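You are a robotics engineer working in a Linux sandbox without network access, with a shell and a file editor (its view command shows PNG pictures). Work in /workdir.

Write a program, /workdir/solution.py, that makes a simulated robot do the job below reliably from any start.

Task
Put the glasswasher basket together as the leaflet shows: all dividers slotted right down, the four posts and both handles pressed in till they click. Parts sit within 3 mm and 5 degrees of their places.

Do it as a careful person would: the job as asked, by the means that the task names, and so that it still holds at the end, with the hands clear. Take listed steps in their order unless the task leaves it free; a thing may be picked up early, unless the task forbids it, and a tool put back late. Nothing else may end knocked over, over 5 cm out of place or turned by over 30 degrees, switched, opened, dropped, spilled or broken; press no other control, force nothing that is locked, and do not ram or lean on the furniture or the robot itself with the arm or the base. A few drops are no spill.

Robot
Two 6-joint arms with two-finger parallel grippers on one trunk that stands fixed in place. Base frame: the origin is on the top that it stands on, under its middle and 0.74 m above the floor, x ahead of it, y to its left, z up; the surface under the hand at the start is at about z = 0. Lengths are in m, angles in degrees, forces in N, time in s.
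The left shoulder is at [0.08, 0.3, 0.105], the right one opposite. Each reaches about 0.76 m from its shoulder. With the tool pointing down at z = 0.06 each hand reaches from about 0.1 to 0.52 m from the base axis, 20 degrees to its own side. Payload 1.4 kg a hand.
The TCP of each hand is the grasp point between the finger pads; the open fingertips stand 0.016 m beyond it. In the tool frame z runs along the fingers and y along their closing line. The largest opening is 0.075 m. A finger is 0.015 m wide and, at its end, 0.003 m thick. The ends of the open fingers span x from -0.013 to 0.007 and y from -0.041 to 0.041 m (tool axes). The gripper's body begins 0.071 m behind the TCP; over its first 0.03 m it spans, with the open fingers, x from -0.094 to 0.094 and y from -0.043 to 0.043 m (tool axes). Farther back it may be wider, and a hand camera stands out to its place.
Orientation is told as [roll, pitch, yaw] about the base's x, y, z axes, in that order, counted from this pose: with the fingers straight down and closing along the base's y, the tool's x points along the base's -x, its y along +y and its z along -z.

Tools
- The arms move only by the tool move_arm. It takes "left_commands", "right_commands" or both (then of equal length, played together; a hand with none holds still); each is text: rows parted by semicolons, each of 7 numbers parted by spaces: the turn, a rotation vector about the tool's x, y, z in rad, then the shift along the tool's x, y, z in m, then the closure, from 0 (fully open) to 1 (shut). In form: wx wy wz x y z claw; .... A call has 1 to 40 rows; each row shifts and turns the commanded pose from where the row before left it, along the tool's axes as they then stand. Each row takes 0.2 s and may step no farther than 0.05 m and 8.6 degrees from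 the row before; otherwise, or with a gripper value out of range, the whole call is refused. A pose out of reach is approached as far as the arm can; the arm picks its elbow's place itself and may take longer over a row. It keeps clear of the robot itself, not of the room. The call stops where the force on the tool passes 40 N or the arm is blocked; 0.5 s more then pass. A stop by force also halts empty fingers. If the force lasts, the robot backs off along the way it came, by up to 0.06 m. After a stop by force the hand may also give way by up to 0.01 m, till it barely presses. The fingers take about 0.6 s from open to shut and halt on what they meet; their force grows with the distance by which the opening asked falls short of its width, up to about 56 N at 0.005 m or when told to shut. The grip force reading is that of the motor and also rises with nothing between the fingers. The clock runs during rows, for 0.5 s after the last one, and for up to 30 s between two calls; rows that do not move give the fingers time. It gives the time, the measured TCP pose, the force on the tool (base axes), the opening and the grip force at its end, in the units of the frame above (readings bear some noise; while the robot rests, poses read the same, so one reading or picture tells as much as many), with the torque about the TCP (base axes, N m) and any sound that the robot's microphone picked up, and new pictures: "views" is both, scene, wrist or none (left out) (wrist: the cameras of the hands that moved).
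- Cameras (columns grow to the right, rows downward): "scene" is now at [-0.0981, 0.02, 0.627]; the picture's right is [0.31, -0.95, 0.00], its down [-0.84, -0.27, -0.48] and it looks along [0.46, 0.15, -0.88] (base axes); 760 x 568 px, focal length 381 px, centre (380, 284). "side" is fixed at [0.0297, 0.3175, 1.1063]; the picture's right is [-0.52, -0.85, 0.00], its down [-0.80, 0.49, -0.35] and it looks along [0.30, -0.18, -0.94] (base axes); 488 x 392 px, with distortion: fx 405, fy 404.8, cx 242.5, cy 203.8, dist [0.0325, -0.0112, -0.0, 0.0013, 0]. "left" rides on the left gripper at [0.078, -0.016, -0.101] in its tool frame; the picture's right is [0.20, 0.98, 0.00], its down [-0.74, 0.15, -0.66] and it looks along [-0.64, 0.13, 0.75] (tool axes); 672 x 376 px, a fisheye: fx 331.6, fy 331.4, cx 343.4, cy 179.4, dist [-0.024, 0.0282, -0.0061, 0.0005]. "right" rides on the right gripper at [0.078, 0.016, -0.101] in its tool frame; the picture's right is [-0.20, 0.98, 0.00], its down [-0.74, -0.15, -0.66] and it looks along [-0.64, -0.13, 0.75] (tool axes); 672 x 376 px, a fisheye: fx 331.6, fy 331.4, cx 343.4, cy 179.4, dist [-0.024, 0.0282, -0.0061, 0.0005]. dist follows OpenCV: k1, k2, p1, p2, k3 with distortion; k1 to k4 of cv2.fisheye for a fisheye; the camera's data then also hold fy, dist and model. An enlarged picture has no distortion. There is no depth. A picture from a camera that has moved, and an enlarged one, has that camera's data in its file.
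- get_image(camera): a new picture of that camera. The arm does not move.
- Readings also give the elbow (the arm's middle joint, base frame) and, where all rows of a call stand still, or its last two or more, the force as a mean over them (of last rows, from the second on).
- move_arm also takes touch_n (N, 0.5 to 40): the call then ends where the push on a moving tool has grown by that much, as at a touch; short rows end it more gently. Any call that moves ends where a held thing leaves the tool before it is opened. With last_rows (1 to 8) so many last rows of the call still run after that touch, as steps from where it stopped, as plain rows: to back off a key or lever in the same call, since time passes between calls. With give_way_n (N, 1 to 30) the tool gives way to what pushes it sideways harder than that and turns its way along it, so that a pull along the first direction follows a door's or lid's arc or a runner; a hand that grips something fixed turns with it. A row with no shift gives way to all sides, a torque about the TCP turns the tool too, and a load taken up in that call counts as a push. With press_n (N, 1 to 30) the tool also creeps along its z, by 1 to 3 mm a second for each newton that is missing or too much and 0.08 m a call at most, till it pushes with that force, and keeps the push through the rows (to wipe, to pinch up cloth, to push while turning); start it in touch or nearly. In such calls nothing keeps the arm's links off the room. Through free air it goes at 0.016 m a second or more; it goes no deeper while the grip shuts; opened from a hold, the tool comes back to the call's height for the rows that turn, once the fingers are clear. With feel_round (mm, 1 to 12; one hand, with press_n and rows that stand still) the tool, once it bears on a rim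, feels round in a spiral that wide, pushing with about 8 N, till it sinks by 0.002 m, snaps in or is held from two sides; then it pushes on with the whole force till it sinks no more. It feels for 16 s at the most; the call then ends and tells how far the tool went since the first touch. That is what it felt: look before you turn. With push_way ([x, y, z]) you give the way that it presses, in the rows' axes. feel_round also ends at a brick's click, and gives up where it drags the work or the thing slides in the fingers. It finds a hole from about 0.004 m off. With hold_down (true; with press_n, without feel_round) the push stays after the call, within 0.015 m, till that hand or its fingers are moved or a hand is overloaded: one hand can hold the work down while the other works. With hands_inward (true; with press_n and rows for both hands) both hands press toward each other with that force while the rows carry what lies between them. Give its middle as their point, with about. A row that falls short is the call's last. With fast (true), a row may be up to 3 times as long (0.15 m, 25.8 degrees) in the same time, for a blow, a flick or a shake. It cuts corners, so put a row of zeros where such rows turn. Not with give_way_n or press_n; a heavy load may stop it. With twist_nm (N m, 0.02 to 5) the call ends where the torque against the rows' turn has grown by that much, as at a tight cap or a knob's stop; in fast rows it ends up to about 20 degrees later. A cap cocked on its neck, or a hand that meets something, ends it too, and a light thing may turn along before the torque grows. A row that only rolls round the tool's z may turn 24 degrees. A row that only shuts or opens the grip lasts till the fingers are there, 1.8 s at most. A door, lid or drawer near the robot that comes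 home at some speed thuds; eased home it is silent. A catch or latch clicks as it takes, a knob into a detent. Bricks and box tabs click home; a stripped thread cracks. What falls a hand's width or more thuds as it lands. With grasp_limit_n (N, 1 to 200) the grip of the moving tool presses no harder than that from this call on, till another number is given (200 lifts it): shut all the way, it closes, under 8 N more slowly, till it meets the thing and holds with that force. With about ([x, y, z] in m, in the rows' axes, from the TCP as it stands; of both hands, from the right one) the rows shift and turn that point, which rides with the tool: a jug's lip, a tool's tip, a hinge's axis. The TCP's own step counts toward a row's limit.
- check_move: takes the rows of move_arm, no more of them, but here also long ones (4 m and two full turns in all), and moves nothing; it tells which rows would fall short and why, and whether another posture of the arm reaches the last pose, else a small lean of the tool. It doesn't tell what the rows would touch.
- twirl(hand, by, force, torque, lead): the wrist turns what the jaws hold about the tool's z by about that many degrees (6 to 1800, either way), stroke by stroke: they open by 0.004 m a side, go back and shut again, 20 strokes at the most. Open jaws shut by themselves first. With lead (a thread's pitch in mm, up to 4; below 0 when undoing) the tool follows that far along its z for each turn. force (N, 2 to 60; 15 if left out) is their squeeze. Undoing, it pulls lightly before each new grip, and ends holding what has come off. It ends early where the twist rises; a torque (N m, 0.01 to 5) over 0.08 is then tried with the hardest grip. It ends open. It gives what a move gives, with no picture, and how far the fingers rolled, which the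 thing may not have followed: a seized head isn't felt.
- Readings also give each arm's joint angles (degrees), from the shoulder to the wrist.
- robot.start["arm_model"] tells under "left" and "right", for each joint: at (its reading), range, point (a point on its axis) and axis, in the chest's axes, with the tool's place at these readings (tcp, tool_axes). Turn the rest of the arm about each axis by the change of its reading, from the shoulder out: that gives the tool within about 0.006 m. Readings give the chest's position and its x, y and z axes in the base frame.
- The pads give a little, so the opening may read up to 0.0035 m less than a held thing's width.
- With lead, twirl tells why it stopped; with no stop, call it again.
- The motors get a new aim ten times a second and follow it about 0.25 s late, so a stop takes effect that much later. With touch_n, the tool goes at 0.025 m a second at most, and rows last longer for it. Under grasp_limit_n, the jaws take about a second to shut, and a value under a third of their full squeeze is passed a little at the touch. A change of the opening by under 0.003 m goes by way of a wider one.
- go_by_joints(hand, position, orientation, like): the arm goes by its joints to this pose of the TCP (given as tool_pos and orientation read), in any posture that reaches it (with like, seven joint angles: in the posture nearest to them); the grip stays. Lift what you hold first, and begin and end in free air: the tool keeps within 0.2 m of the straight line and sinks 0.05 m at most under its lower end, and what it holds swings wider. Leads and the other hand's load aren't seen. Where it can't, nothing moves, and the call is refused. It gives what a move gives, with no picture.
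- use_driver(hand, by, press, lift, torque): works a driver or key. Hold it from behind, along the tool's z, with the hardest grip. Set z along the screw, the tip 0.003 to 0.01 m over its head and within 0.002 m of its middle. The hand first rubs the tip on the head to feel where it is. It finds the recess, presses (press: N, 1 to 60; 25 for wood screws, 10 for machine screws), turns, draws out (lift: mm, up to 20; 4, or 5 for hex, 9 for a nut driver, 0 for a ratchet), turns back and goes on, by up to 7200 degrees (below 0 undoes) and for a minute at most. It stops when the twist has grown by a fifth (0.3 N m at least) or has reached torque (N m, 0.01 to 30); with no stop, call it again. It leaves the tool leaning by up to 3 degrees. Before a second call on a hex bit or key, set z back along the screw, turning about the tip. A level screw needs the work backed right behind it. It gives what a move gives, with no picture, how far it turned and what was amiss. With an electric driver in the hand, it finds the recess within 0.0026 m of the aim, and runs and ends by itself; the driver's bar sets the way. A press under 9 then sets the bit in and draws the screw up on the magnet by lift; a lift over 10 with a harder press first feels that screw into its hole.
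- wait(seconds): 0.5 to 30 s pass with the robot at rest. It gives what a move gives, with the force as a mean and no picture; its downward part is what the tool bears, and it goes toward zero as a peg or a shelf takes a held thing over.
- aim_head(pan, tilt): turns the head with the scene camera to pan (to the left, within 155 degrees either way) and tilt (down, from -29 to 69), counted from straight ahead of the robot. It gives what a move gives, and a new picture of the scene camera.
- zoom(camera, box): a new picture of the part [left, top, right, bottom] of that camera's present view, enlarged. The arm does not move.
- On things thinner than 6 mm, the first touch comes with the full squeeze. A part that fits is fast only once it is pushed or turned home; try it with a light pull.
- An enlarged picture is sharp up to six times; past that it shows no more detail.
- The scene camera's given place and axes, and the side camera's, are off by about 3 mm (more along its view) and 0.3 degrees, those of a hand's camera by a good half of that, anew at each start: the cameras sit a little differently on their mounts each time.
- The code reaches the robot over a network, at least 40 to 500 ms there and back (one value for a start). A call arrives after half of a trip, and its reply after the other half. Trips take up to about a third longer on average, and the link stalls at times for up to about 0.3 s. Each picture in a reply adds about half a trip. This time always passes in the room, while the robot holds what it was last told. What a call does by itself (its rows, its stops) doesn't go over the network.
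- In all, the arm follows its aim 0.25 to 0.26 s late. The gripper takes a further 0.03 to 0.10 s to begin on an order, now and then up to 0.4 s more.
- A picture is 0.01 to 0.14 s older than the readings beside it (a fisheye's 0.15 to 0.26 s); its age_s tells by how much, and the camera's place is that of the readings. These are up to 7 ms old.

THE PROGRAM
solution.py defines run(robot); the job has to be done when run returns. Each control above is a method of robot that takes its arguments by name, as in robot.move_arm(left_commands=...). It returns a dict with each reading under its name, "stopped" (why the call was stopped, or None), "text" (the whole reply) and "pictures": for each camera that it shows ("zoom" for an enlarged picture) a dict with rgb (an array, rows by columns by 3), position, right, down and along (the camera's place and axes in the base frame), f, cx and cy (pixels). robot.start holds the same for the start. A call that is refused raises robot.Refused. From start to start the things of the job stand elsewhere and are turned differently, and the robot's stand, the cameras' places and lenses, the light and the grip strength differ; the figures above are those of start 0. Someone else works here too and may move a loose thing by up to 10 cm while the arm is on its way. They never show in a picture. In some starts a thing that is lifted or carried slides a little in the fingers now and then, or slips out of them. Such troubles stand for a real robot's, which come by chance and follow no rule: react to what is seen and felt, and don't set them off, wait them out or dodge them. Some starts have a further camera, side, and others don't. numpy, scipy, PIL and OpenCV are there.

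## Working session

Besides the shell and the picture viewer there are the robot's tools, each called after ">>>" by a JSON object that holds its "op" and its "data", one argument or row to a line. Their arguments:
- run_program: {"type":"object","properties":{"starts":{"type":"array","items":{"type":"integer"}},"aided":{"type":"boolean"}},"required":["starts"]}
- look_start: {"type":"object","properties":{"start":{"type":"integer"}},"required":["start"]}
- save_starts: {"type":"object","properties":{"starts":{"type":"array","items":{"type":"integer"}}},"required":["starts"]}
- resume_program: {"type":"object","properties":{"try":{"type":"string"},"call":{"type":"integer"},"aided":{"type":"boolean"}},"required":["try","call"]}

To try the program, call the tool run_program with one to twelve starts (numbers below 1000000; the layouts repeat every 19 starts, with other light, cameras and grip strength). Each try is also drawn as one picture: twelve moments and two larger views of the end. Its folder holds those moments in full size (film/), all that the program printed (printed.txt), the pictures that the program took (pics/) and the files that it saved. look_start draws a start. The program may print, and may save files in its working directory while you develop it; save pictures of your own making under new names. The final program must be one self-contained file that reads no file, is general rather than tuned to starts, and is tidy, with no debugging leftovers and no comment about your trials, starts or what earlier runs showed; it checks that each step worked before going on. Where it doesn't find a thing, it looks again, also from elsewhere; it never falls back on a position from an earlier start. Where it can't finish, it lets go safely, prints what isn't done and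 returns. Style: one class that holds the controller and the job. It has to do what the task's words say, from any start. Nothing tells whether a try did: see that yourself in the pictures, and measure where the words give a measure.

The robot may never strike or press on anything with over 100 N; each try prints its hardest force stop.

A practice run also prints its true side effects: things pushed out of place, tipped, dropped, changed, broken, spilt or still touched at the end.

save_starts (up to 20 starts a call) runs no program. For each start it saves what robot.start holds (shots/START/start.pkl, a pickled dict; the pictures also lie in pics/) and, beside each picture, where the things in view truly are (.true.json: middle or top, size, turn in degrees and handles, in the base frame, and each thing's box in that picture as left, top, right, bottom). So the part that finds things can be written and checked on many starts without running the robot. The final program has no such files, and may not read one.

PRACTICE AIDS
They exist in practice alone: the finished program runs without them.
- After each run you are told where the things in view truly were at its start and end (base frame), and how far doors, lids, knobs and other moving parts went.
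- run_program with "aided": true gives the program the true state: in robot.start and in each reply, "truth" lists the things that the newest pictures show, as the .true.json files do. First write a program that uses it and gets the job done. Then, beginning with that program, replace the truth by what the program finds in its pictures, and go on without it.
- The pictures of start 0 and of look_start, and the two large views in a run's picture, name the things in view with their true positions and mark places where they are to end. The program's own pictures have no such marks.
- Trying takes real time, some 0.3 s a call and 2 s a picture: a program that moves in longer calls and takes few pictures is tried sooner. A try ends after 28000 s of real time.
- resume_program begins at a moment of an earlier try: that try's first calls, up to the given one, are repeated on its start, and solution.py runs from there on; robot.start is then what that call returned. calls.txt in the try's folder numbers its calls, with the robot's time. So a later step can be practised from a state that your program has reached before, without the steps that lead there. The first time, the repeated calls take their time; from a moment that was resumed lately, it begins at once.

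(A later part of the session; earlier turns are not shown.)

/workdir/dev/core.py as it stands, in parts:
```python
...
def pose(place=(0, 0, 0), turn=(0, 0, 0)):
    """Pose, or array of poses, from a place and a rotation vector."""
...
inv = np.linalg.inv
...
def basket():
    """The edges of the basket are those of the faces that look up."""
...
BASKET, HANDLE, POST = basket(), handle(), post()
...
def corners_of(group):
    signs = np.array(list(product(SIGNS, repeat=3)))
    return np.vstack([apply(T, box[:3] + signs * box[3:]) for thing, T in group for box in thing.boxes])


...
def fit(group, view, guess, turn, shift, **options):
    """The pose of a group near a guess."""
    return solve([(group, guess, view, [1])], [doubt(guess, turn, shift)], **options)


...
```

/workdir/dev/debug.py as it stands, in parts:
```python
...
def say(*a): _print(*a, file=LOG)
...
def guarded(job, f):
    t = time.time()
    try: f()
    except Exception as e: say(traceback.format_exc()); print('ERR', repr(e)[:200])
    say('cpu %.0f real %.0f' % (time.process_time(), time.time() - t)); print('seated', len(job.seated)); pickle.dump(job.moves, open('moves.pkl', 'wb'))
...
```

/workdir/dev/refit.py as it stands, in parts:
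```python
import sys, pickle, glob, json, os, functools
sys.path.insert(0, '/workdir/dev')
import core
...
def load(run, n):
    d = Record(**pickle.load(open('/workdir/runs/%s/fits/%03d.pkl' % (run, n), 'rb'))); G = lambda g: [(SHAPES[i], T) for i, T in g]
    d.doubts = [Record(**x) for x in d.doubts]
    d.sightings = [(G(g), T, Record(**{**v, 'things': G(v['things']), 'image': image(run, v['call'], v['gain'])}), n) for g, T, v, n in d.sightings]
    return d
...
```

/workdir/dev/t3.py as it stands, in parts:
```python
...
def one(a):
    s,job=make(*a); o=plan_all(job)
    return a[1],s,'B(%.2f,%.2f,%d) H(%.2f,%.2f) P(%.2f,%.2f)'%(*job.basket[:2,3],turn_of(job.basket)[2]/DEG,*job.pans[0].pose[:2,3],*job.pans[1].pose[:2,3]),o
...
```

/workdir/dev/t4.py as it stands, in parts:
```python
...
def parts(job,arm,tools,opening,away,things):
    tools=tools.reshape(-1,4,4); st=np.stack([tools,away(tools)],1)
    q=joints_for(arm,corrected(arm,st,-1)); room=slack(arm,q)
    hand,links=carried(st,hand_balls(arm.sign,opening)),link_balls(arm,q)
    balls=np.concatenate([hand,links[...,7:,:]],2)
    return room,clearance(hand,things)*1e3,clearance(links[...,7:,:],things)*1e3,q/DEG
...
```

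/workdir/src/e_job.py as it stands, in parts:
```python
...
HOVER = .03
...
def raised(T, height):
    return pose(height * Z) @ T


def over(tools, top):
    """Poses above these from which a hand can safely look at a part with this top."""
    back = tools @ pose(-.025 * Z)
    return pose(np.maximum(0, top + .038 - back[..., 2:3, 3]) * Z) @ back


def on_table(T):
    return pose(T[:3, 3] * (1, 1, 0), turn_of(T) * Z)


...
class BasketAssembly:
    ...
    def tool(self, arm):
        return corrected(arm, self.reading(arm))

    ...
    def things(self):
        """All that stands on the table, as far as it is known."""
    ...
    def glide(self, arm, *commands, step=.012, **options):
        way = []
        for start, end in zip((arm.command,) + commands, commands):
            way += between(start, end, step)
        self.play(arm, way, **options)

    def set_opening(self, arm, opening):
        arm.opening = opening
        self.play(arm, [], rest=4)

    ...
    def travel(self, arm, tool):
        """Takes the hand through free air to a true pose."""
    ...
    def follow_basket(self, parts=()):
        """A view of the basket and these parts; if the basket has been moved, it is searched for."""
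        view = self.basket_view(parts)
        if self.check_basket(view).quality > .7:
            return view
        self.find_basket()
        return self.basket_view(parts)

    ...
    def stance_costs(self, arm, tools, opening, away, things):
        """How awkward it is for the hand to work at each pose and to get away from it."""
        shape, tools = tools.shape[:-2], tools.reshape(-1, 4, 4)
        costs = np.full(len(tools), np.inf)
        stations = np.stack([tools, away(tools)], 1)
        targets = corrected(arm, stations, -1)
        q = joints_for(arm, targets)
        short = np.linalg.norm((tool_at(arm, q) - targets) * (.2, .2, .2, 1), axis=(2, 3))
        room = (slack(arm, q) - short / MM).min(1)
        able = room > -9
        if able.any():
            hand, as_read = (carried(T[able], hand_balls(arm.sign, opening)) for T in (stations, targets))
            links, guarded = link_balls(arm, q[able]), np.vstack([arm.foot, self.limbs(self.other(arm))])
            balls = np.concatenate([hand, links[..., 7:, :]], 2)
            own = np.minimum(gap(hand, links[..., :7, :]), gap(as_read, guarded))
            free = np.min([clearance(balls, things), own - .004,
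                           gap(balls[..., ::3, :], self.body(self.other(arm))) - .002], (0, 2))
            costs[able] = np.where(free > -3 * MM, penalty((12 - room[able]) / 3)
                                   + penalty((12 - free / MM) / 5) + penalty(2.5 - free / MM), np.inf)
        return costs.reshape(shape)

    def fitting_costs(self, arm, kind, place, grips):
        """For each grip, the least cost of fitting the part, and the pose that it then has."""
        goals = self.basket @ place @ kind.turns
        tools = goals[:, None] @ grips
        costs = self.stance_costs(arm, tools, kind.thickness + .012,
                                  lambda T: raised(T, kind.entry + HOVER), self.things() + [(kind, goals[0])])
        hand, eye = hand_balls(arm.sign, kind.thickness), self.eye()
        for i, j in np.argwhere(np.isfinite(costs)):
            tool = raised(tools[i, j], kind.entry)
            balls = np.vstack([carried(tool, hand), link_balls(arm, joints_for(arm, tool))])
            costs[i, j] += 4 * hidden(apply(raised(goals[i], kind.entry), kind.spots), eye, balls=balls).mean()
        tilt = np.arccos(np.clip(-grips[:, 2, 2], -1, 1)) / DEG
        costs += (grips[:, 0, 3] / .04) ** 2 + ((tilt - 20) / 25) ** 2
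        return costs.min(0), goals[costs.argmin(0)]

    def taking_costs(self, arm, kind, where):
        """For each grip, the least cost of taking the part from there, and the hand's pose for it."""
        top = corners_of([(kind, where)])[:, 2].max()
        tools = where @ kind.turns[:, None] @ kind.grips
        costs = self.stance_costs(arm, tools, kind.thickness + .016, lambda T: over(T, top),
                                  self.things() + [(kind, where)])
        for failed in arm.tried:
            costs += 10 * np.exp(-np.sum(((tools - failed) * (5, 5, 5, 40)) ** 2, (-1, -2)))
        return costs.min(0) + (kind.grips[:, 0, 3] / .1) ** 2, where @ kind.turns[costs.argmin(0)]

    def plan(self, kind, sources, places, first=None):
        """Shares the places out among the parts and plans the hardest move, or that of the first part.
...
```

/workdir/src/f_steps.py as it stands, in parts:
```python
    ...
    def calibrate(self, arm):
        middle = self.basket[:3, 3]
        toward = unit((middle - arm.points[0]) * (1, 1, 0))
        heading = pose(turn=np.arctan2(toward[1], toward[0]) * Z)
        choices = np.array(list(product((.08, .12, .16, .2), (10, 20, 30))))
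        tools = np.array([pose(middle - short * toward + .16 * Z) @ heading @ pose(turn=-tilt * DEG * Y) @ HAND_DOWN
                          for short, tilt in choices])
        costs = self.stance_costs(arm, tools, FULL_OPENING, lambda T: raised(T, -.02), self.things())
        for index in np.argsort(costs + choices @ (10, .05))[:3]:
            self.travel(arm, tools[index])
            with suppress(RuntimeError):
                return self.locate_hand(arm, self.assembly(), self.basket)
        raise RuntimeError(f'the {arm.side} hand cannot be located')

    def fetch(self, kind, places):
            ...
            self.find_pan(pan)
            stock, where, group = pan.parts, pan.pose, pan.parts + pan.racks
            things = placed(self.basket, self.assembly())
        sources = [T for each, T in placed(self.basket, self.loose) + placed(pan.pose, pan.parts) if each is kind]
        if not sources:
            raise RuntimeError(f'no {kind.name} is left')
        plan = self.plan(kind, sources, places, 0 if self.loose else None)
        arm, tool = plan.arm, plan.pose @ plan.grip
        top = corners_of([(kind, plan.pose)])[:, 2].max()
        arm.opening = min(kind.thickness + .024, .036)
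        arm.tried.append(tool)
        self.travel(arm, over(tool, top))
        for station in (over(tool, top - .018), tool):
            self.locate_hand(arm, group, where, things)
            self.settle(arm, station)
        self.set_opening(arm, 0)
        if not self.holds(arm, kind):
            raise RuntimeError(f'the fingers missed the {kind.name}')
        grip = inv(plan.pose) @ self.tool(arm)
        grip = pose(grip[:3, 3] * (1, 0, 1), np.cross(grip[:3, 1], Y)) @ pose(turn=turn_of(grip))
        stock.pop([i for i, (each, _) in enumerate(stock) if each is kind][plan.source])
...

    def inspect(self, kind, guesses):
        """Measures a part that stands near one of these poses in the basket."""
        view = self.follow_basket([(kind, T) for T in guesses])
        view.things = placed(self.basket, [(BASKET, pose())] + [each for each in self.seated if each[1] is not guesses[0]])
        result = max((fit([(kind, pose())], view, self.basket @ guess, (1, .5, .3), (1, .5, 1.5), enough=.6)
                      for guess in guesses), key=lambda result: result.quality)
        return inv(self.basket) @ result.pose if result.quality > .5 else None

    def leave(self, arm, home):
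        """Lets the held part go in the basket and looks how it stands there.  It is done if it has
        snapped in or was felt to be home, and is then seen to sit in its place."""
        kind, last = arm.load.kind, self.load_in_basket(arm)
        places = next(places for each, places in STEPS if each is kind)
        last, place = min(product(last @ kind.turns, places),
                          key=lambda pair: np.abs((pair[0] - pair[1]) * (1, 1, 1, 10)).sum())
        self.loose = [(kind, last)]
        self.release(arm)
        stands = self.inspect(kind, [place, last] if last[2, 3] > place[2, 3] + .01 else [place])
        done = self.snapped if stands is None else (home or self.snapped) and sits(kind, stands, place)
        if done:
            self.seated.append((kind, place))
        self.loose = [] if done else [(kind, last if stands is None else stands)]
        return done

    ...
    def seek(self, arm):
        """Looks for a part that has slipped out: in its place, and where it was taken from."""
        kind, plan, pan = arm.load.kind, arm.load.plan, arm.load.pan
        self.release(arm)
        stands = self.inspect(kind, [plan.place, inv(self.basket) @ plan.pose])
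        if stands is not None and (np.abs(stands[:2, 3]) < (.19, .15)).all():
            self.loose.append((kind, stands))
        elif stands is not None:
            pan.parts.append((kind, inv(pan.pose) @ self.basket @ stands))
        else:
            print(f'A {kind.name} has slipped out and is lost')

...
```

```bash
cd /workdir; python3 - <<'E'
import sys; sys.path.insert(0,'/workdir/dev'); from ed import sub
sub('src/e_job.py',
("def over(tools, top):", "def on_table"),
'''def approach(tools, top):
    """Poses above these from which a hand looks at a part with this top: a safe one, then a close one."""
    back = tools @ pose(-.025 * Z)
    return [pose(np.maximum(0, top + height - back[..., 2:3, 3]) * Z) @ back for height in (.038, .02)]


''',
'''"""How awkward it is for the hand to work at each pose and to get away from it."""''', '''"""How awkward it is for the hand to work at each pose and to pass the poses away from it."""''',
"np.stack([tools, away(tools)], 1)", "np.stack([tools, *away(tools)], 1)",
"lambda T: raised(T, kind.entry + HOVER)", "lambda T: [raised(T, kind.entry + HOVER)]",
"lambda T: over(T, top)", "lambda T: approach(T, top)")
sub('src/f_steps.py',
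"lambda T: raised(T, -.02)", "lambda T: [raised(T, -.02)]",
"""        top = corners_of([(kind, plan.pose)])[:, 2].max()
        arm.opening""", """        safe, close = approach(tool, corners_of([(kind, plan.pose)])[:, 2].max())
        arm.opening""",
"self.travel(arm, over(tool, top))", "self.travel(arm, safe)",
"for station in (over(tool, top - .018), tool):", "for station in (close, tool):",
("    def inspect(self, kind, guesses):", "    def leave"),
'''    def inspect(self, kind, guesses):
        """Measures a part that stands near one of these poses, which are told from the basket."""
        view = self.follow_basket([(kind, T) for T in guesses])
        guesses = self.basket @ np.array(guesses)
        view.things = [(thing, T) for thing, T in self.things() if thing is not kind
                       or np.linalg.norm((guesses - T)[:, :3, 3], axis=1).min() > .02]
        result = max((fit([(kind, pose())], view, guess, (1, .5, .3), (1, .5, 1.5), enough=.6) for guess in guesses),
                     key=lambda result: result.quality)
        return inv(self.basket) @ result.pose if result.quality > .5 else None

''',
"pan.parts.append((kind, inv(pan.pose) @ self.basket @ stands))", "pan.parts.append((kind, inv(pan.pose) @ plan.pose))")
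E
sed -n '/def seek/,/def recover/p' src/f_steps.py; grep -n "over(" src/*.py | grep -v recover
cat > dev/exp6.py <<'E'

# slip-outs at lift-off, from up to 15 mm
class Slippy(Debug):
    def __init__(s, robot):
        super().__init__(robot); s.rng = np.random.default_rng(int(robot.start['pictures']['scene']['rgb'].sum())); s.did = 0
    def lift(s, arm):
        if s.rng.random() < .4 and s.did != len(s.seated) + 1:
            s.did = len(s.seated) + 1; load, start, h = arm.load, arm.command, s.rng.uniform(0, .02)
            s.glide(arm, raised(start, h)); z = (s.tool(arm) @ inv(load.grip) - load.plan.pose)[2, 3]
            arm.load = None; s.set_opening(arm, load.kind.thickness + .006); s.glide(arm, raised(start, .045 + .03 * (load.kind is POST)))
            s.set_opening(arm, 0); arm.load = load; say(' * SLIP', load.kind.name, 'from %.1f mm' % (z * 1e3))
        super().lift(arm)
def run(robot):
    job = Slippy(robot); guarded(job, job.run)
E
./build.sh exp6; cd dev; time OMP_NUM_THREADS=1 python3 t3.py same 0 19; OMP_NUM_THREADS=1 python3 t3.py 16 0 10
```

```text
    def seek(self, arm):
        """Looks for a part that has slipped out: in its place, and where it was taken from."""
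        kind, plan, pan = arm.load.kind, arm.load.plan, arm.load.pan
        self.release(arm)
        stands = self.inspect(kind, [plan.place, inv(self.basket) @ plan.pose])
        if stands is not None and (np.abs(stands[:2, 3]) < (.19, .15)).all():
            self.loose.append((kind, stands))
        elif stands is not None:
            pan.parts.append((kind, inv(pan.pose) @ plan.pose))
        else:
            print(f'A {kind.name} has slipped out and is lost')

    def recover(self):
failed 0 of 19
failed 0 of 10
real	2m15.742s
user	4m5.341s
sys	0m4.699s
```

```bash
cd /workdir; python3 - <<'E'
import sys; sys.path.insert(0,'/workdir/dev'); from ed import sub
sub('src/f_steps.py',
'''"""Looks for a part that has slipped out: in its place, and where it was taken from."""''',
'''"""Looks for a part that has slipped out: where it was taken from, and more or less far down in its place."""''',
"        stands = self.inspect(kind, [plan.place, inv(self.basket) @ plan.pose])\n",
"        stands = self.inspect(kind, [inv(self.basket) @ plan.pose] + [raised(plan.place, up) for up in (0, .015, .03)])\n")
E
./build.sh exp6
```

```text
(no output)
```

>>> {"op": "run_program", "data": {
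  "starts": [3800,3803,3807,3816,3811,3813]
}}

```text
start 3800: the program ran to its end; ended at 867 s after 549 calls; force stops 0; side effects: none; picture: runs/027_start3800/film.png
truly, at the start (base frame, m): glasswasher basket middle [0.302, 0.203, 0.036], turned -87.0 degrees; long divider middle [0.386, 0.543, 0.034], turned 10.0 degrees; long divider middle [0.395, 0.494, 0.034], turned 10.0 degrees; cross divider middle [0.318, -0.073, 0.034], turned -94.0 degrees; cross divider middle [0.315, -0.118, 0.034], turned -94.0 degrees; cross divider middle [0.312, -0.163, 0.034], turned -94.0 degrees; cross divider middle [0.309, -0.208, 0.034], turned -94.0 degrees; stacking post middle [0.501, -0.085, 0.052], turned -94.0 degrees; stacking post middle [0.498, -0.13, 0.052], turned -94.0 degrees; stacking post middle [0.495, -0.175, 0.052], turned -94.0 degrees; stacking post middle [0.492, -0.22, 0.052], turned -94.0 degrees; basket handle middle [0.291, 0.598, 0.039], turned -80.0 degrees; basket handle middle [0.459, 0.626, 0.039], turned -80.0 degrees; basket post pan middle [0.356, -0.143, 0.012], turned -94.0 degrees; glasswasher basket leaflet middle [0.605, 0.2, 0.133], turned -92.0 degrees; basket handle pan middle [0.384, 0.558, 0.012], turned -80.0 degrees
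truly, at the end (base frame, m): glasswasher basket middle [0.302, 0.203, 0.036], turned -87.0 degrees; long divider middle [0.344, 0.206, 0.036], turned -87.0 degrees; long divider middle [0.26, 0.201, 0.036], turned -87.0 degrees; cross divider middle [0.303, 0.169, 0.036], turned -87.0 degrees; cross divider middle [0.297, 0.304, 0.036], turned -87.0 degrees; cross divider middle [0.3, 0.237, 0.036], turned -87.0 degrees; cross divider middle [0.307, 0.102, 0.036], turned -87.0 degrees; stacking post middle [0.423, 0.384, 0.102], turned -40.0 degrees; stacking post middle [0.443, 0.037, 0.102], turned -71.0 degrees; stacking post middle [0.18, 0.022, 0.102], turned -147.0 degrees; stacking post middle [0.161, 0.37, 0.102], turned 20.0 degrees; basket handle middle [0.312, 0.027, 0.089], turned -87.0 degrees; basket handle middle [0.292, 0.38, 0.089], turned -87.0 degrees; basket post pan middle [0.356, -0.141, 0.012], turned -94.0 degrees; glasswasher basket leaflet middle [0.605, 0.2, 0.133], turned -92.0 degrees
Setback: the handle has slipped out
Setback: the post and the basket are not seen as they should be
Setback: the post has slipped out
seated 12

start 3803: the program ran to its end; ended at 765 s after 498 calls; force stops 0; side effects: none; picture: runs/027_start3803/film.png
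truly, at the start (base frame, m): glasswasher basket middle [0.283, -0.006, 0.036], turned 171.0 degrees; long divider middle [0.355, 0.334, 0.034], turned -3.0 degrees; long divider middle [0.352, 0.284, 0.034], turned -3.0 degrees; cross divider middle [0.362, -0.273, 0.034], turned -95.0 degrees; cross divider middle [0.358, -0.318, 0.034], turned -95.0 degrees; cross divider middle [0.354, -0.363, 0.034], turned -95.0 degrees; cross divider middle [0.351, -0.408, 0.034], turned -95.0 degrees; stacking post middle [0.544, -0.288, 0.052], turned -95.0 degrees; stacking post middle [0.54, -0.333, 0.052], turned -95.0 degrees; stacking post middle [0.537, -0.378, 0.052], turned -95.0 degrees; stacking post middle [0.533, -0.422, 0.052], turned -95.0 degrees; basket handle middle [0.273, 0.408, 0.039], turned -93.0 degrees; basket handle middle [0.443, 0.4, 0.039], turned -93.0 degrees; basket handle pan middle [0.355, 0.349, 0.012], turned -93.0 degrees; basket post pan middle [0.399, -0.344, 0.012], turned -95.0 degrees; glasswasher basket leaflet middle [0.616, 0.002, 0.133], turned -92.0 degrees
truly, at the end (base frame, m): glasswasher basket middle [0.283, -0.006, 0.036], turned 171.0 degrees; long divider middle [0.277, -0.048, 0.036], turned -9.0 degrees; long divider middle [0.289, 0.035, 0.036], turned -9.0 degrees; cross divider middle [0.317, -0.012, 0.036], turned -9.0 degrees; cross divider middle [0.383, -0.023, 0.036], turned -9.0 degrees; cross divider middle [0.25, -0.001, 0.036], turned -9.0 degrees; cross divider middle [0.183, 0.009, 0.036], turned -9.0 degrees; stacking post middle [0.435, -0.163, 0.102], turned -83.0 degrees; stacking post middle [0.131, 0.15, 0.102], turned -24.0 degrees; stacking post middle [0.475, 0.097, 0.102], turned -11.0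 degrees; stacking post middle [0.091, -0.11, 0.102], turned 51.0 degrees; basket handle middle [0.458, -0.034, 0.089], turned 171.0 degrees; basket handle middle [0.108, 0.021, 0.089], turned 171.0 degrees; basket post pan middle [0.399, -0.345, 0.012], turned -94.0 degrees; basket handle pan middle [0.355, 0.349, 0.012], turned -93.0 degrees
Setback: the long divider has slipped out
Setback: the cross divider has slipped out
Setback: the post has slipped out
seated 12

start 3807: the program ran to its end; ended at 975 s after 600 calls; force stops 0; side effects: none; picture: runs/027_start3807/film.png
truly, at the start (base frame, m): glasswasher basket middle [0.346, -0.092, 0.036], turned -90.0 degrees; long divider middle [0.394, 0.245, 0.034], turned -4.0 degrees; long divider middle [0.39, 0.195, 0.034], turned -4.0 degrees; cross divider middle [0.36, -0.374, 0.034], turned -92.0 degrees; cross divider middle [0.359, -0.419, 0.034], turned -92.0 degrees; cross divider middle [0.358, -0.464, 0.034], turned -92.0 degrees; cross divider middle [0.356, -0.509, 0.034], turned -92.0 degrees; stacking post middle [0.543, -0.379, 0.052], turned -92.0 degrees; stacking post middle [0.542, -0.424, 0.052], turned -92.0 degrees; stacking post middle [0.541, -0.469, 0.052], turned -92.0 degrees; stacking post middle [0.539, -0.514, 0.052], turned -92.0 degrees; basket handle middle [0.314, 0.321, 0.039], turned -94.0 degrees; basket handle middle [0.484, 0.308, 0.039], turned -94.0 degrees; basket handle pan middle [0.395, 0.26, 0.012], turned -94.0 degrees; basket post pan middle [0.401, -0.443, 0.012], turned -92.0 degrees; blue tape gun middle [0.264, 0.595, 0.029], turned 5.0 degrees
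truly, at the end (base frame, m): glasswasher basket middle [0.345, -0.092, 0.036], turned -90.0 degrees; long divider middle [0.388, -0.092, 0.036], turned -90.0 degrees; long divider middle [0.303, -0.092, 0.036], turned -90.0 degrees; cross divider middle [0.346, 0.01, 0.036], turned -90.0 degrees; cross divider middle [0.346, -0.058, 0.036], turned -90.0 degrees; cross divider middle [0.345, -0.193, 0.036], turned -90.0 degrees; cross divider middle [0.345, -0.125, 0.036], turned -90.0 degrees; stacking post middle [0.475, -0.267, 0.102], turned -31.0 degrees; stacking post middle [0.212, -0.265, 0.102], turned -139.0 degrees; stacking post middle [0.215, 0.083, 0.102], turned 75.0 degrees; stacking post middle [0.478, 0.081, 0.102], turned -14.0 degrees; basket handle middle [0.347, 0.085, 0.089], turned -90.0 degrees; basket handle middle [0.344, -0.269, 0.089], turned -91.0 degrees; basket handle pan middle [0.395, 0.257, 0.012], turned -94.0 degrees; basket post pan middle [0.4, -0.443, 0.012], turned -92.0 degrees; blue tape gun middle [0.264, 0.595, 0.029], turned 5.0 degrees
Setback: the long divider has slipped out
Setback: the cross divider has slipped out
Setback: the cross divider has slipped out
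Setback: the handle has slipped out
Setback: the handle has slipped out
Setback: the post has slipped out
seated 12

start 3816: the program ran to its end; ended at 814 s after 400 calls; force stops 0; side effects: none; picture: runs/027_start3816/film.png
truly, at the start (base frame, m): glasswasher basket middle [0.355, 0.132, 0.036], turned -142.0 degrees; long divider middle [0.643, 0.336, 0.034], turned -37.0 degrees; long divider middle [0.613, 0.296, 0.034], turned -37.0 degrees; cross divider middle [0.205, -0.097, 0.034], turned -139.0 degrees; cross divider middle [0.171, -0.126, 0.034], turned -139.0 degrees; cross divider middle [0.136, -0.155, 0.034], turned -139.0 degrees; cross divider middle [0.102, -0.185, 0.034], turned -139.0 degrees; stacking post middle [0.324, -0.236, 0.052], turned -139.0 degrees; stacking post middle [0.289, -0.265, 0.052], turned -139.0 degrees; stacking post middle [0.255, -0.294, 0.052], turned -139.0 degrees; stacking post middle [0.221, -0.324, 0.052], turned -139.0 degrees; basket handle middle [0.617, 0.443, 0.039], turned -127.0 degrees; basket handle middle [0.753, 0.341, 0.039], turned -127.0 degrees; basket post pan middle [0.181, -0.173, 0.012], turned -139.0 degrees; basket handle pan middle [0.652, 0.348, 0.012], turned -127.0 degrees; glasswasher basket leaflet middle [0.586, -0.09, 0.133], turned -134.0 degrees
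truly, at the end (base frame, m): glasswasher basket middle [0.355, 0.133, 0.036], turned -142.0 degrees; long divider middle [0.329, 0.166, 0.036], turned 38.0 degrees; long divider middle [0.381, 0.099, 0.036], turned 38.0 degrees; cross divider middle [0.434, 0.196, 0.036], turned -142.0 degrees; cross divider middle [0.381, 0.154, 0.036], turned -142.0 degrees; cross divider middle [0.275, 0.07, 0.036], turned -142.0 degrees; cross divider middle [0.328, 0.112, 0.036], turned -142.0 degrees; stacking post middle [0.327, -0.223, 0.052], turned -138.0 degrees; stacking post middle [0.294, -0.253, 0.052], turned -136.0 degrees; stacking post middle [0.261, -0.283, 0.052], turned -138.0 degrees; stacking post middle [0.227, -0.314, 0.052], turned -138.0 degrees; basket handle middle [0.494, 0.242, 0.089], turned -141.0 degrees; basket handle middle [0.216, 0.023, 0.089], turned -142.0 degrees; basket post pan middle [0.183, -0.165, 0.012], turned -138.0 degrees
Setback: the cross divider has slipped out
Setback: the cross divider has slipped out
Setback: the post has slipped out
Setback: the left arm fell short
Setback: the left arm fell short
Setback: the left arm fell short
Setback: the left arm fell short
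Setback: the left arm fell short
Setback: the left arm fell short
Setback: the left arm fell short
Stopped: a step keeps failing
Not done: 4 of the posts
seated 8

start 3811: the program ran to its end; ended at 838 s after 525 calls; force stops 0; side effects: none; picture: runs/027_start3811/film.png
truly, at the start (base frame, m): glasswasher basket middle [0.269, 0.034, 0.036], turned 6.0 degrees; long divider middle [0.363, 0.345, 0.034], turned -1.0 degrees; long divider middle [0.362, 0.295, 0.034], turned -1.0 degrees; cross divider middle [0.356, -0.277, 0.034], turned -92.0 degrees; cross divider middle [0.354, -0.322, 0.034], turned -92.0 degrees; cross divider middle [0.352, -0.367, 0.034], turned -92.0 degrees; cross divider middle [0.35, -0.412, 0.034], turned -92.0 degrees; stacking post middle [0.539, -0.285, 0.052], turned -92.0 degrees; stacking post middle [0.537, -0.33, 0.052], turned -92.0 degrees; stacking post middle [0.535, -0.375, 0.052], turned -92.0 degrees; stacking post middle [0.533, -0.42, 0.052], turned -92.0 degrees; basket handle middle [0.279, 0.416, 0.039], turned -91.0 degrees; basket handle middle [0.449, 0.414, 0.039], turned -91.0 degrees; basket handle pan middle [0.363, 0.36, 0.012], turned -91.0 degrees; basket post pan middle [0.396, -0.346, 0.012], turned -92.0 degrees; glasswasher basket leaflet middle [0.624, 0.015, 0.133], turned -91.0 degrees
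truly, at the end (base frame, m): glasswasher basket middle [0.269, 0.033, 0.036], turned 6.0 degrees; long divider middle [0.273, -0.01, 0.036], turned 6.0 degrees; long divider middle [0.264, 0.074, 0.036], turned 6.0 degrees; cross divider middle [0.369, 0.043, 0.036], turned 6.0 degrees; cross divider middle [0.168, 0.021, 0.036], turned 6.0 degrees; cross divider middle [0.235, 0.029, 0.036], turned 6.0 degrees; cross divider middle [0.303, 0.036, 0.036], turned 6.0 degrees; stacking post middle [0.456, -0.079, 0.102], turned -84.0 degrees; stacking post middle [0.082, 0.145, 0.102], turned 6.0 degrees; stacking post middle [0.428, 0.182, 0.102], turned 5.0 degrees; stacking post middle [0.11, -0.117, 0.102], turned 22.0 degrees; basket handle middle [0.445, 0.052, 0.089], turned -174.0 degrees; basket handle middle [0.093, 0.014, 0.089], turned -174.0 degrees; basket handle pan middle [0.363, 0.36, 0.012], turned -91.0 degrees; basket post pan middle [0.396, -0.347, 0.012], turned -92.0 degrees
Setback: the long divider has slipped out
Setback: the long divider has slipped out
Setback: the post has slipped out
Setback: the post has slipped out
Setback: the post has slipped out
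seated 12

start 3813: the program ran to its end; ended at 899 s after 559 calls; force stops 0; side effects: none; picture: runs/027_start3813/film.png
truly, at the start (base frame, m): glasswasher basket middle [0.28, 0.04, 0.036], turned -85.0 degrees; long divider middle [0.336, 0.366, 0.034], turned 1.0 degrees; long divider middle [0.337, 0.316, 0.034], turned 1.0 degrees; cross divider middle [0.281, -0.215, 0.034], turned -93.0 degrees; cross divider middle [0.279, -0.26, 0.034], turned -93.0 degrees; cross divider middle [0.277, -0.305, 0.034], turned -93.0 degrees; cross divider middle [0.275, -0.35, 0.034], turned -93.0 degrees; stacking post middle [0.464, -0.224, 0.052], turned -93.0 degrees; stacking post middle [0.462, -0.269, 0.052], turned -93.0 degrees; stacking post middle [0.46, -0.314, 0.052], turned -93.0 degrees; stacking post middle [0.457, -0.359, 0.052], turned -93.0 degrees; basket handle middle [0.251, 0.435, 0.039], turned -89.0 degrees; basket handle middle [0.421, 0.437, 0.039], turned -89.0 degrees; basket post pan middle [0.321, -0.284, 0.012], turned -93.0 degrees; basket handle pan middle [0.336, 0.381, 0.012], turned -89.0 degrees; glasswasher basket leaflet middle [0.575, 0.05, 0.133], turned -90.0 degrees
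truly, at the end (base frame, m): glasswasher basket middle [0.278, 0.039, 0.036], turned -85.0 degrees; long divider middle [0.32, 0.043, 0.036], turned -85.0 degrees; long divider middle [0.236, 0.036, 0.036], turned -85.0 degrees; cross divider middle [0.269, 0.14, 0.036], turned -85.0 degrees; cross divider middle [0.275, 0.073, 0.036], turned -85.0 degrees; cross divider middle [0.287, -0.062, 0.036], turned -85.0 degrees; cross divider middle [0.281, 0.006, 0.036], turned -85.0 degrees; stacking post middle [0.133, 0.202, 0.102], turned 40.0 degrees; stacking post middle [0.161, -0.145, 0.102], turned -71.0 degrees; stacking post middle [0.423, -0.123, 0.102], turned -87.0 degrees; stacking post middle [0.395, 0.223, 0.102], turned -25.0 degrees; basket handle middle [0.293, -0.137, 0.089], turned -85.0 degrees; basket handle middle [0.264, 0.216, 0.089], turned -85.0 degrees; basket post pan middle [0.32, -0.284, 0.012], turned -93.0 degrees; basket handle pan middle [0.336, 0.382, 0.012], turned -89.0 degrees
Setback: the long divider has slipped out
Setback: the cross divider has slipped out
Setback: the cross divider has slipped out
Setback: the handle has slipped out
Setback: the post has slipped out
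Setback: the post has slipped out
seated 12
```

```bash
cd /workdir; f=runs/027_start3816/log.txt; n=$(grep -n "SLIP post" $f | head -1 | cut -d: -f1); sed -n "$((n-22)),\$p" $f | grep -v "^park\|hand \[" | sed -E 's/ +/ /g; s/left hand out of reach, approached as far as the arm can: //' | cut -c1-230 | head -90
```

```text
 * align inspect handle 1 [[-0.0, 0.4, 0.0], [-0.0, 0.2, -0.2]]
fetch #343 post 
 fit 151 rack q=0.97 [0.97] [633] [ 0.1 0. -0. -0.1 -0. -0. ] cpu 0.04
 plan left (0,76,50) cost 9.4 [ 286.95 -265.63 6.02] to [ 174. -131.5 56. ] cpu 1.9
 #346 l t=709 n=42 p [ 259. -261.4 147.6] lag [10.19 -0.72 -1.5 ] [-0.41 -0.16 1.38] F [-1.4, 5.9, -2.0] w 0.0362 q [ 74. 40. 58. 32. 108. 17.] 
 fit 152 post q=0.84 [0.84] [424] [ 0.2 0.7 -0.5 3.5 -4.5 4.3] cpu 0.04
 #348 l t=712 n=2 p [ 273.4 -260.6 132. ] lag [ 8.79 1.58 -0. ] [-0.09 -0.37 0.94] F [0.2, -2.5, 1.3] w 0.0362 q [ 73. 40. 63. 26. 109. 17.] 
 #349 l t=713 n=1 p [ 272.9 -259.1 129. ] lag [8.01 1.94 4.32] [-0.24 -0.66 0.52] F [0.0, -1.4, 0.4] w 0.0362 q [ 73. 40. 63. 26. 109. 17.] 
 #350 l t=715 n=1 p [ 273.1 -259. 129.3] lag [7.16 2.26 7.15] [-0.41 -0.8 0.43] F [1.4, -3.5, 1.1] w 0.0362 q [ 73. 40. 63. 26. 109. 17.] 
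 #351 l t=716 n=1 p [ 273.2 -258.9 129.7] lag [6.26 2.52 9.66] [-0.66 -0.56 0.28] F [1.4, -5.5, 1.3] w 0.0362 q [ 73. 40. 63. 26. 109. 16.] 
 fit 153 post q=0.93 [0.93] [416] [-0.1 0.3 -0.1 0.5 0.7 0.8] cpu 0.04
 #353 l t=719 n=4 p [ 282.5 -267.9 111.1] lag [ 7.84 -3.24 -2.86] [-0.4 -0.24 -0.33] F [-0.8, 3.6, -0.4] w 0.0362 q [ 73. 42. 64. 22. 109. 16.] 
 #354 l t=720 n=2 p [ 284.7 -275. 100.3] lag [ 6.74 -1.14 -3.54] [ 0.17 0.13 -0.23] F [-2.4, 5.9, -2.4] w 0.0362 q [ 73. 44. 63. 20. 109. 16.] 
 #355 l t=722 n=1 p [ 284.8 -275.2 100.4] lag [ 5.94 0.23 -5.04] [ 0.59 0.41 -0.2 ] F [-0.3, -0.3, 1.2] w 0.0362 q [ 73. 44. 63. 20. 109. 16.] 
 #356 l t=724 n=1 p [ 284.1 -273.8 98.8] lag [ 5.86 0.14 -4.89] [0.65 0.35 0.02] F [-1.4, 3.8, -0.6] w 0.0362 q [ 72. 44. 63. 21. 108. 16.] 
 #357 l t=726 n=0 p [ 284.3 -273.8 98.9] lag [ 5.66 0.14 -5. ] [0.57 0.44 0.06] F [-1.2, 2.8, -0.3] w 0.0183 q [ 72. 44. 63. 21. 108. 15.] 
 #358 l t=728 n=2 p [ 284.4 -273.4 105.4] lag [ 5.57 -0.25 1.26] [0.34 0.39 0.1 ] F [-1.5, 4.1, -1.6] w 0.0183 q [ 72. 44. 62. 23. 108. 15.] 
 #359 l t=730 n=0 p [ 284.5 -273.9 108.8] lag [ 5.47 0.25 -2.15] [ 0.41 0.45 -0. ] F [-0.9, 4.2, -1.1] w 0.0265 q [ 72. 44. 61. 23. 108. 15.] 
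 #360 l t=732 n=6 p [ 284.8 -273.8 172. ] lag [ 5.17 0.15 -3.11] [0.52 0.48 0.08] F [-2.8, 7.1, -2.9] w 0.0265 q [ 72. 47. 42. 39. 108. 15.] 
 #361 l t=734 n=0 p [ 285.3 -273.7 172.1] lag [ 4.67 0.05 -3.21] [0.6 0.39 0.04] F [-0.8, 2.7, -0.6] w 0.0003 q [ 72. 47. 42. 39. 108. 15.] 
 * SLIP post from 6.5 mm
lift #361 left
 #362 l t=737 n=6 p [ 283.4 -266.3 200.3] lag [ 6.57 -7.34 13.58] [-0.23 0.11 0.06] F [-0.1, 2.5, -2.1] w 0.0003 q [ 72. 50. 28. 51. 108. 15.] 
 * PRINT Setback: the post has slipped out
recover #362
seek #362 left
release #362 left
 #363 l t=739 n=0 p [ 282.2 -265.2 209.9] lag [ 4.75 0.78 -2.42] [0.37 0.34 0.18] F [-0.6, 3.6, -2.2] w 0.0320 q [ 72. 51. 25. 52. 108. 15.] 
 #364 l t=741 n=4 p [ 277.4 -249.8 224.5] lag [ 9.55 -14.62 22.97] [-0.5 0.11 0.22] F [0.9, -1.8, 0.0] w 0.0320 q [ 72. 48. 27. 55. 108. 15.] 
 #365 l t=748 n=26 p [300.9 313.8 378.9] lag [2.5 1.16 0.14] [ 0.45 -0.44 -0.06] F [0.7, -1.0, 3.3] w 0.0320 q [ -8. -48. 110. 36. 83. 1.] 
 fit 154 basket q=0.96 [0.96] [1322] [ 0. -0.2 0. 0. 0. -0.4] cpu 0.07
 fit 155 post q=0.98 [0.98] [98] [-0.2 0. 0. -0.3 0.5 -0.1] cpu 0.01
 fit 156 post q=0.00 [0.] [96] [0. 0. 0. 0. 0. 0.] cpu 0.10
 fit 157 post q=0.00 [0.] [119] [0. 0. 0. 0. 0. 0.] cpu 0.12
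 fit 158 post q=0.00 [0.] [119] [0. 0. 0. 0. 0. 0.] cpu 0.11
 * align inspect post 4 [[-0.3, 0.5, -0.1]]
 fit 159 basket q=0.95 [0.95] [1323] [ 0. -0.2 0. -0. -0. -0.5] cpu 0.08
fetch #367 post 
 fit 160 rack q=0.88 [0.88] [636] [ 0.1 0. 0. -0.1 -0. 0.1] cpu 0.05
 plan left (0,76,50) cost 9.3 [ 252.68 -294.85 6. ] to [ 174. -131.5 56. ] cpu 2.2
 #369 l t=760 n=32 p [ 233. -286.1 150.6] lag [ 4.03 -1.97 1.72] [-0.13 -0.22 -0.2 ] F [-0.7, 0.1, -0.1] w 0.0360 q [ 78. 46. 48. 36. 113. 20.] 
 fit 161 post q=0.84 [0.84] [417] [-0.1 -0.4 0. -0.1 2.6 1.4] cpu 0.04
 #371 l t=762 n=2 p [ 234.1 -289.2 141.9] lag [ 4.25 -1.7 -5.02] [ 0.53 -0.02 -0.44] F [0.9, -2.4, 1.7] w 0.0360 q [ 78. 46. 51. 33. 113. 20.] 
 #372 l t=764 n=1 p [ 234.5 -288.8 137.6] lag [ 4. -1.78 -6.79] [ 0.75 -0.03 -0.32] F [0.5, -1.9, 1.9] w 0.0360 q [ 78. 46. 51. 33. 112. 20.] 
 #373 l t=765 n=1 p [ 233.5 -289.2 135. ] lag [ 4.84 -1.42 -5.91] [ 0.72 0.08 -0.07] F [-1.2, 3.9, -0.9] w 0.0360 q [ 78. 46. 52. 33. 112. 19.] 
 fit 162 post q=0.88 [0.88] [413] [ 0. 0.1 -0. -0.2 -0.5 -0.6] cpu 0.05
 #375 l t=768 n=4 p [ 243.4 -299.7 92.7] lag [ 8.59 -4.65 -0.24] [-0.67 -0.03 -0.18] F [-1.0, 5.7, -0.4] w 0.0360 q [ 78. 51. 52. 29. 112. 19.] 
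 #376 l t=770 n=1 p [ 247.7 -303.9 98.7] lag [ 7.72 -3.7 -0.93] [-0.5 -0.04 -0.08] F [-2.5, 6.4, -0.7] w 0.0360 q [ 77. 51. 50. 28. 112. 19.] 
 #377 l t=772 n=0 p [ 248.1 -304.8 99.6] lag [ 7.32 -2.8 -1.84] [-0.31 0.05 0. ] F [-2.0, 1.5, 0.3] w 0.0184 q [ 77. 51. 50. 28. 112. 19.] 
lift #377 left
 #378 l t=773 n=6 p [ 248.3 -305. 112. ] lag [ 7.13 -2.59 30.75] [-0.09 0.1 0.06] F [-2.5, 7.6, -1.8] w 0.0184 q [ 77. 51. 47. 31. 112. 19.] ['row 3 (row 3: the arm would meet the other arm; short by 0.007 m and 0.0 degrees)']
 * PRINT Setback: the left arm fell short
recover #378
 #379 l t=775 n=1 p [ 244.9 -304.5 104.2] lag [ 3.4 -0.5 7.8] [-0.57 -0.12 0.1 ] F [1.8, -5.8, 0.9] w 0.0184 q [ 77. 51. 49. 30. 112. 19.] 
lift #379 left
 #380 l t=776 n=6 p [ 244.8 -304.6 104.1] lag [ 3.5 -0.39 52.89] [-0.57 -0.12 0.2 ] F [-1.3, 2.8, -2.3] w 0.0184 q [ 77. 51. 49. 30. 112. 19.] ['row 1 (row 1: the arm would meet the other arm; short by 0.004 m and 0.0 degrees)']
 * PRINT Setback: the left arm fell short
recover #380
 #381 l t=777 n=1 p [ 244.2 -304.8 103.7] lag [0.6 0.2 0.4] [ 0.07 0.07 -0. ] F [1.7, -6.6, 1.1] w 0.0185 q [ 78. 51. 49. 29. 112. 19.] 
lift #381 left
 #382 l t=779 n=6 p [ 244.2 -304.7 105.1] lag [ 0.6 0.11 43.99] [ 0.07 0.07 -0. ] F [0.6, 3.3, -3.0] w 0.0185 q [ 78. 51. 49. 30. 112. 19.] ['row 2 (row 2: the arm would meet the other arm; short by 0.008 m and 0.0 degrees)']
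 * PRINT Setback: the left arm fell short
recover #382
 #383 l t=780 n=1 p [ 243.8 -304.8 105. ] lag [0.4 0.1 0.1] [-0.04 0.04 -0.08] F [2.2, -5.0, 1.4] w 0.0185 q [ 78. 51. 49. 30. 112. 19.] 
lift #383 left
 #384 l t=781 n=6 p [ 244. -304.7 106.8] lag [ 0.2 0.01 43.29] [-0.04 0.04 -0.08] F [-0.5, 5.5, -4.0] w 0.0185 q [ 78. 51. 48. 30. 112. 19.] ['row 2 (row 2: the arm would meet the other arm; short by 0.007 m and 0.0 degrees)']
 * PRINT Setback: the left arm fell short
recover #384
 #385 l t=783 n=1 p [ 243.7 -304.8 106.9] lag [ 0.3 0.1 -0.1] [0.11 0.02 0.08] F [2.6, -9.6, 2.4] w 0.0185 q [ 78. 51. 48. 30. 112. 19.] 
lift #385 left
 #386 l t=784 n=6 p [ 243.8 -304.8 106.9] lag [ 0.2 0.11 44.89] [-0. -0. -0.] F [0.4, 1.8, -1.4] w 0.0185 q [ 78. 51. 48. 30. 112. 19.] ['row 2 (row 2: the arm would meet the other arm; short by 0.008 m and 0.0 degrees)']
 * PRINT Setback: the left arm fell short
recover #386
 #387 l t=786 n=1 p [ 243.4 -305. 102. ] lag [0.4 0.2 4.9] [-0. 0. 0.] F [1.1, -7.2, 2.0] w 0.0185 q [ 78. 51. 50. 29. 112. 19.] 
lift #387 left
 #388 l t=787 n=6 p [ 243.4 -304.8 104.6] lag [ 0.4 0.01 47.29] [-0. -0. -0.] F [-0.5, 2.3, -2.4] w 0.0185 q [ 78. 51. 49. 30. 112. 19.] ['row 2 (row 2: the arm would meet the other arm; short by 0.006 m and 0.0 degrees)']
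 * PRINT Setback: the left arm fell short
recover #388
 #389 l t=789 n=1 p [ 243.3 -304.8 100.1] lag [0.1 0. 4.5] [-0. 0. 0.] F [2.5, -6.1, 1.9] w 0.0185 q [ 78. 51. 50. 29. 112. 19.] 
lift #389 left
 #390 l t=790 n=6 p [ 243.5 -304.6 104.8] lag [-0.1 -0.19 44.79] [-0.11 -0.02 0.02] F [-0.5, 2.7, -2.9] w 0.0185 q [ 78. 51. 49. 30. 112. 19.] ['row 2 (row 2: the arm would meet the other arm; short by 0.004 m and 0.0 degrees)']
 * PRINT Setback: the left arm fell short
 * PRINT Stopped: a step keeps failing
put_back #390 left
get_in_step #390 left
 #392 l t=793 n=6 p [ 255.2 -294.1 121.9] lag [ -6.9 -10.53 12.7 ] [-1.46 -0.94 -0.98] F [-0.2, -0.8, 1.7] w 0.0185 q [ 76. 51. 44. 36. 112. 19.] ['row 4 (row 4: the arm would meet the other arm; short by 0.011 m and 2.0 degrees)'
 #393 l t=795 n=1 p [ 255. -293.3 113.3] lag [9.36 6.9 0.46] [ 1.15 -0.88 0.51] F [1.3, -5.9, 1.9] w 0.0185 q [ 76. 51. 46. 35. 112. 19.] 
 #394 l t=796 n=1 p [ 254.3 -294.2 109.1] lag [10.07 7.8 -0.35] [ 1.19 -0.92 0.38] F [1.4, -4.8, 1.4] w 0.0185 q [ 76. 51. 47. 34. 112. 20.] 
 #395 l t=798 n=1 p [ 254.7 -294.3 101. ] lag [9.67 7.91 2.74] [ 1.19 -0.92 0.38] F [1.5, -6.9, 1.2] w 0.0185 q [ 76. 51. 49. 32. 112. 20.] 
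 #396 l t=799 n=1 p [ 255.1 -294.5 99.4] lag [ 9.27 8.11 -0.66] [ 1.3 -0.9 0.36] F [0.5, -7.0, 2.6] w 0.0185 q [ 76. 51. 50. 31. 112. 20.] 
```

```bash
cd /workdir; grep -B12 -A22 "not seen as" runs/027_start3800/log.txt | grep -v "^park" | sed -E 's/ +/ /g' | cut -c1-170; grep -h -A14 "^seek" runs/027*/log.txt | grep "fit.*\(long\|cross\|handle\|post\)" | awk '{print $3,$4,$5}' | sed -E 's/\[.*//' | tr '\n' ';'
```

```text
enter #372 left [174. 131.5 56. ]
 fit 165 basket q=0.97 [0.97] [495] [-0.1 -0.2 0. -0.3 0.3 -0.3] cpu 0.07
 fit 166 post q=0.68 [0.78 0.49 0.81] [32, 89, 363] [ 1.4 -0.4 -0.9 -0.9 -4.7 4.3] [ 0. -1.1 0. 0.2 0.8 1.7] cpu 0.67
 hand [-2.04 -3.12 1.54] [-0.27 2.54 4.53]
 #375 l t=603 n=12 p [161.7 367.3 125.6] lag [ 0.07 2.56 -3.92] [ 0.64 -0.66 0.09] F [0.8, 2.0, 2.3] w 0.0185 q [-28. -37. 128. 77. 103. 33.] 
 fit 167 basket q=0.94 [0.94] [453] [-0.2 -0.2 0. 0. -0.1 -0.2] cpu 0.08
 fit 168 post q=0.58 [0.65 0.37 0.78] [14, 63, 336] [ 0.2 0.1 -0.3 0.3 0.1 0.6] [-0.7 -0.4 -0. 1.9 1.4 0.4] cpu 0.63
 hand [-2.26 -3.13 1.82] [-0.35 2.51 3.83]
 * align [[-2.2, -1.1, 28.1]] lean 2.1
 #378 l t=607 n=12 p [161.1 367.9 119. ] lag [ 0.49 2.94 -4.31] [ 0.48 -0.53 -0.18] F [0.6, 1.7, 1.3] w 0.0185 q [-26. -38. 130. 75. 105. 35.] 
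 fit 169 basket q=0.93 [0.93] [429] [-0.2 -0.2 0. 0. -0.1 -0.3] cpu 0.08
 fit 170 post q=0.49 [0.5 0.25 0.72] [11, 53, 320] [-0.1 0. -0.1 0.6 -0.5 -0.2] [-0.4 -0.5 0. 1.7 1.4 0.3] cpu 0.57
 * PRINT Setback: the post and the basket are not seen as they should be
recover #380
 #381 l t=609 n=1 p [160.4 366.5 118.8] lag [0.7 1.4 0.2] [ 0.22 -0.23 0.07] F [-2.4, 1.4, -2.0] w 0.0185 q [-25. -38. 130. 76. 105. 36.] 
lift #381 left
 #382 l t=612 n=6 p [162.3 367.1 164.5] lag [-1.21 0.79 -0.51] [ 0.14 0.03 -0.27] F [-0.7, -1.3, -3.6] w 0.0185 q [-25. -35. 119. 84. 105. 36.] 
 #383 l t=616 n=19 p [309.1 323.3 367.9] lag [-2.3 -1.15 5.91] [ 0.61 -2.17 -0.49] F [-0.2, 1.2, -2.1] w 0.0185 q [ -8. -41. 102. 44. 84. -3.] 
 fit 171 basket q=0.94 [0.94] [1261] [-0.1 -0.1 -0. 0.2 -0.1 -0.6] cpu 0.09
install #384 left 
 #385 l t=623 n=28 p [166.6 368.9 147.8] lag [-4.15 0.13 -4.69] [0.31 0.87 0.16] F [0.7, 0.9, 1.2] w 0.0185 q [-25. -34. 122. 83. 108. 51.] 
 fit 172 basket q=0.95 [0.95] [1220] [-0.1 -0.1 0. 0. 0. -0.6] cpu 0.08
enter #386 left [174. 131.5 56. ]
 fit 173 basket q=0.93 [0.93] [467] [-0.1 -0.2 0. -0.4 0.4 -0.1] cpu 0.07
 fit 174 post q=0.72 [0.88 0.48 0.82] [48, 94, 280] [-0.2 0.1 -0.2 0. -0.7 -0.1] [-0.1 -0.2 -0. 1.6 0.9 0.6] cpu 0.59
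 hand [-2.24 -2.91 2.03] [0.34 2.29 3.92]
 #389 l t=628 n=12 p [160.8 366. 127.1] lag [ 0.11 2.95 -3.58] [ 0.82 -0.54 0.01] F [1.4, 0.5, 1.1] w 0.0185 q [-25. -36. 128. 80. 108. 51.] 
 fit 175 basket q=0.92 [0.92] [411] [-0.1 -0.2 0. 0. 0. 0.1] cpu 0.07
 fit 176 post q=0.63 [0.85 0.43 0.75] [19, 88, 247] [ 0.1 0.1 0. 0.4 -0.4 0.2] [-0. -0.2 0. 1.5 1. 0.5] cpu 0.61
 hand [-2.36 -2.91 2.04] [0.71 1.93 3.64]
 * align [[-4.1, -0.8, 29.2]] lean 1.3
 #392 l t=633 n=12 p [161.6 369.1 119.5] lag [-1.08 3.23 -4.13] [ 0.81 -0.58 0.06] F [1.5, 1.0, 1.4] w 0.0185 q [-25. -37. 130. 78. 108. 50.] 
 fit 177 basket q=0.93 [0.93] [400] [-0.1 -0.2 0. -0. -0. 0.1] cpu 0.06
handle q=0.84 ;handle q=0.00 ;handle q=0.00 ;handle q=0.00 ;post q=1.00 ;post q=0.00 ;post q=0.00 ;post q=0.00 ;long d q=0.92;long d q=0.20;long d q=0.16;long d q=0.15;cross q=1.00 ;cross q=0.00 ;cross q=0.00 ;cross q=0.00 ;post q=1.00 ;post q=0.00 ;post q=0.00 ;post q=0.00 ;long d q=0.99;long d q=0.23;long d q=0.30;long d q=0.27;cross q=0.98 ;cross q=0.00 ;cross q=0.00 ;cross q=0.00 ;cross q=0.95 ;cross q=0.00 ;cross q=0.00 ;cross q=0.00 ;handle q=0.96 ;handle q=0.00 ;handle q=0.00 ;handle q=0.00 ;handle q=0.98 ;handle q=0.00 ;handle q=0.00 ;handle q=0.00 ;post q=0.99 ;post q=0.00 ;post q=0.00 ;post q=0.00 ;long d q=0.92;long d q=0.18;long d q=0.08;long d q=0.10;long d q=0.94;long d q=0.31;long d q=0.16;long d q=0.28;post q=1.00 ;post q=0.00 ;post q=0.00 ;post q=0.00 ;post q=1.00 ;post q=0.00 ;post q=0.00 ;post q=0.00 ;post q=1.00 ;post q=0.00 ;post q=0.00 ;post q=0.00 ;long d q=0.94;long d q=0.15;long d q=0.22;long d q=0.22;cross q=0.98 ;cross q=0.00 ;cross q=0.00 ;cross q=0.00 ;cross q=0.98 ;cross q=0.00 ;cross q=0.00 ;cross q=0.00 ;handle q=1.00 ;handle q=0.00 ;handle q=0.00 ;handle q=0.00 ;post q=0.99 ;post q=0.00 ;post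 q=0.00 ;post q=0.00 ;post q=1.00 ;post q=0.00 ;post q=0.00 ;post q=0.04 ;cross q=1.00 ;cross q=0.00 ;cross q=0.00 ;cross q=0.00 ;cross q=1.00 ;cross q=0.00 ;cross q=0.00 ;cross q=0.08 ;post q=0.98 ;post q=0.00 ;post q=0.00 ;post q=0.00 ;
```

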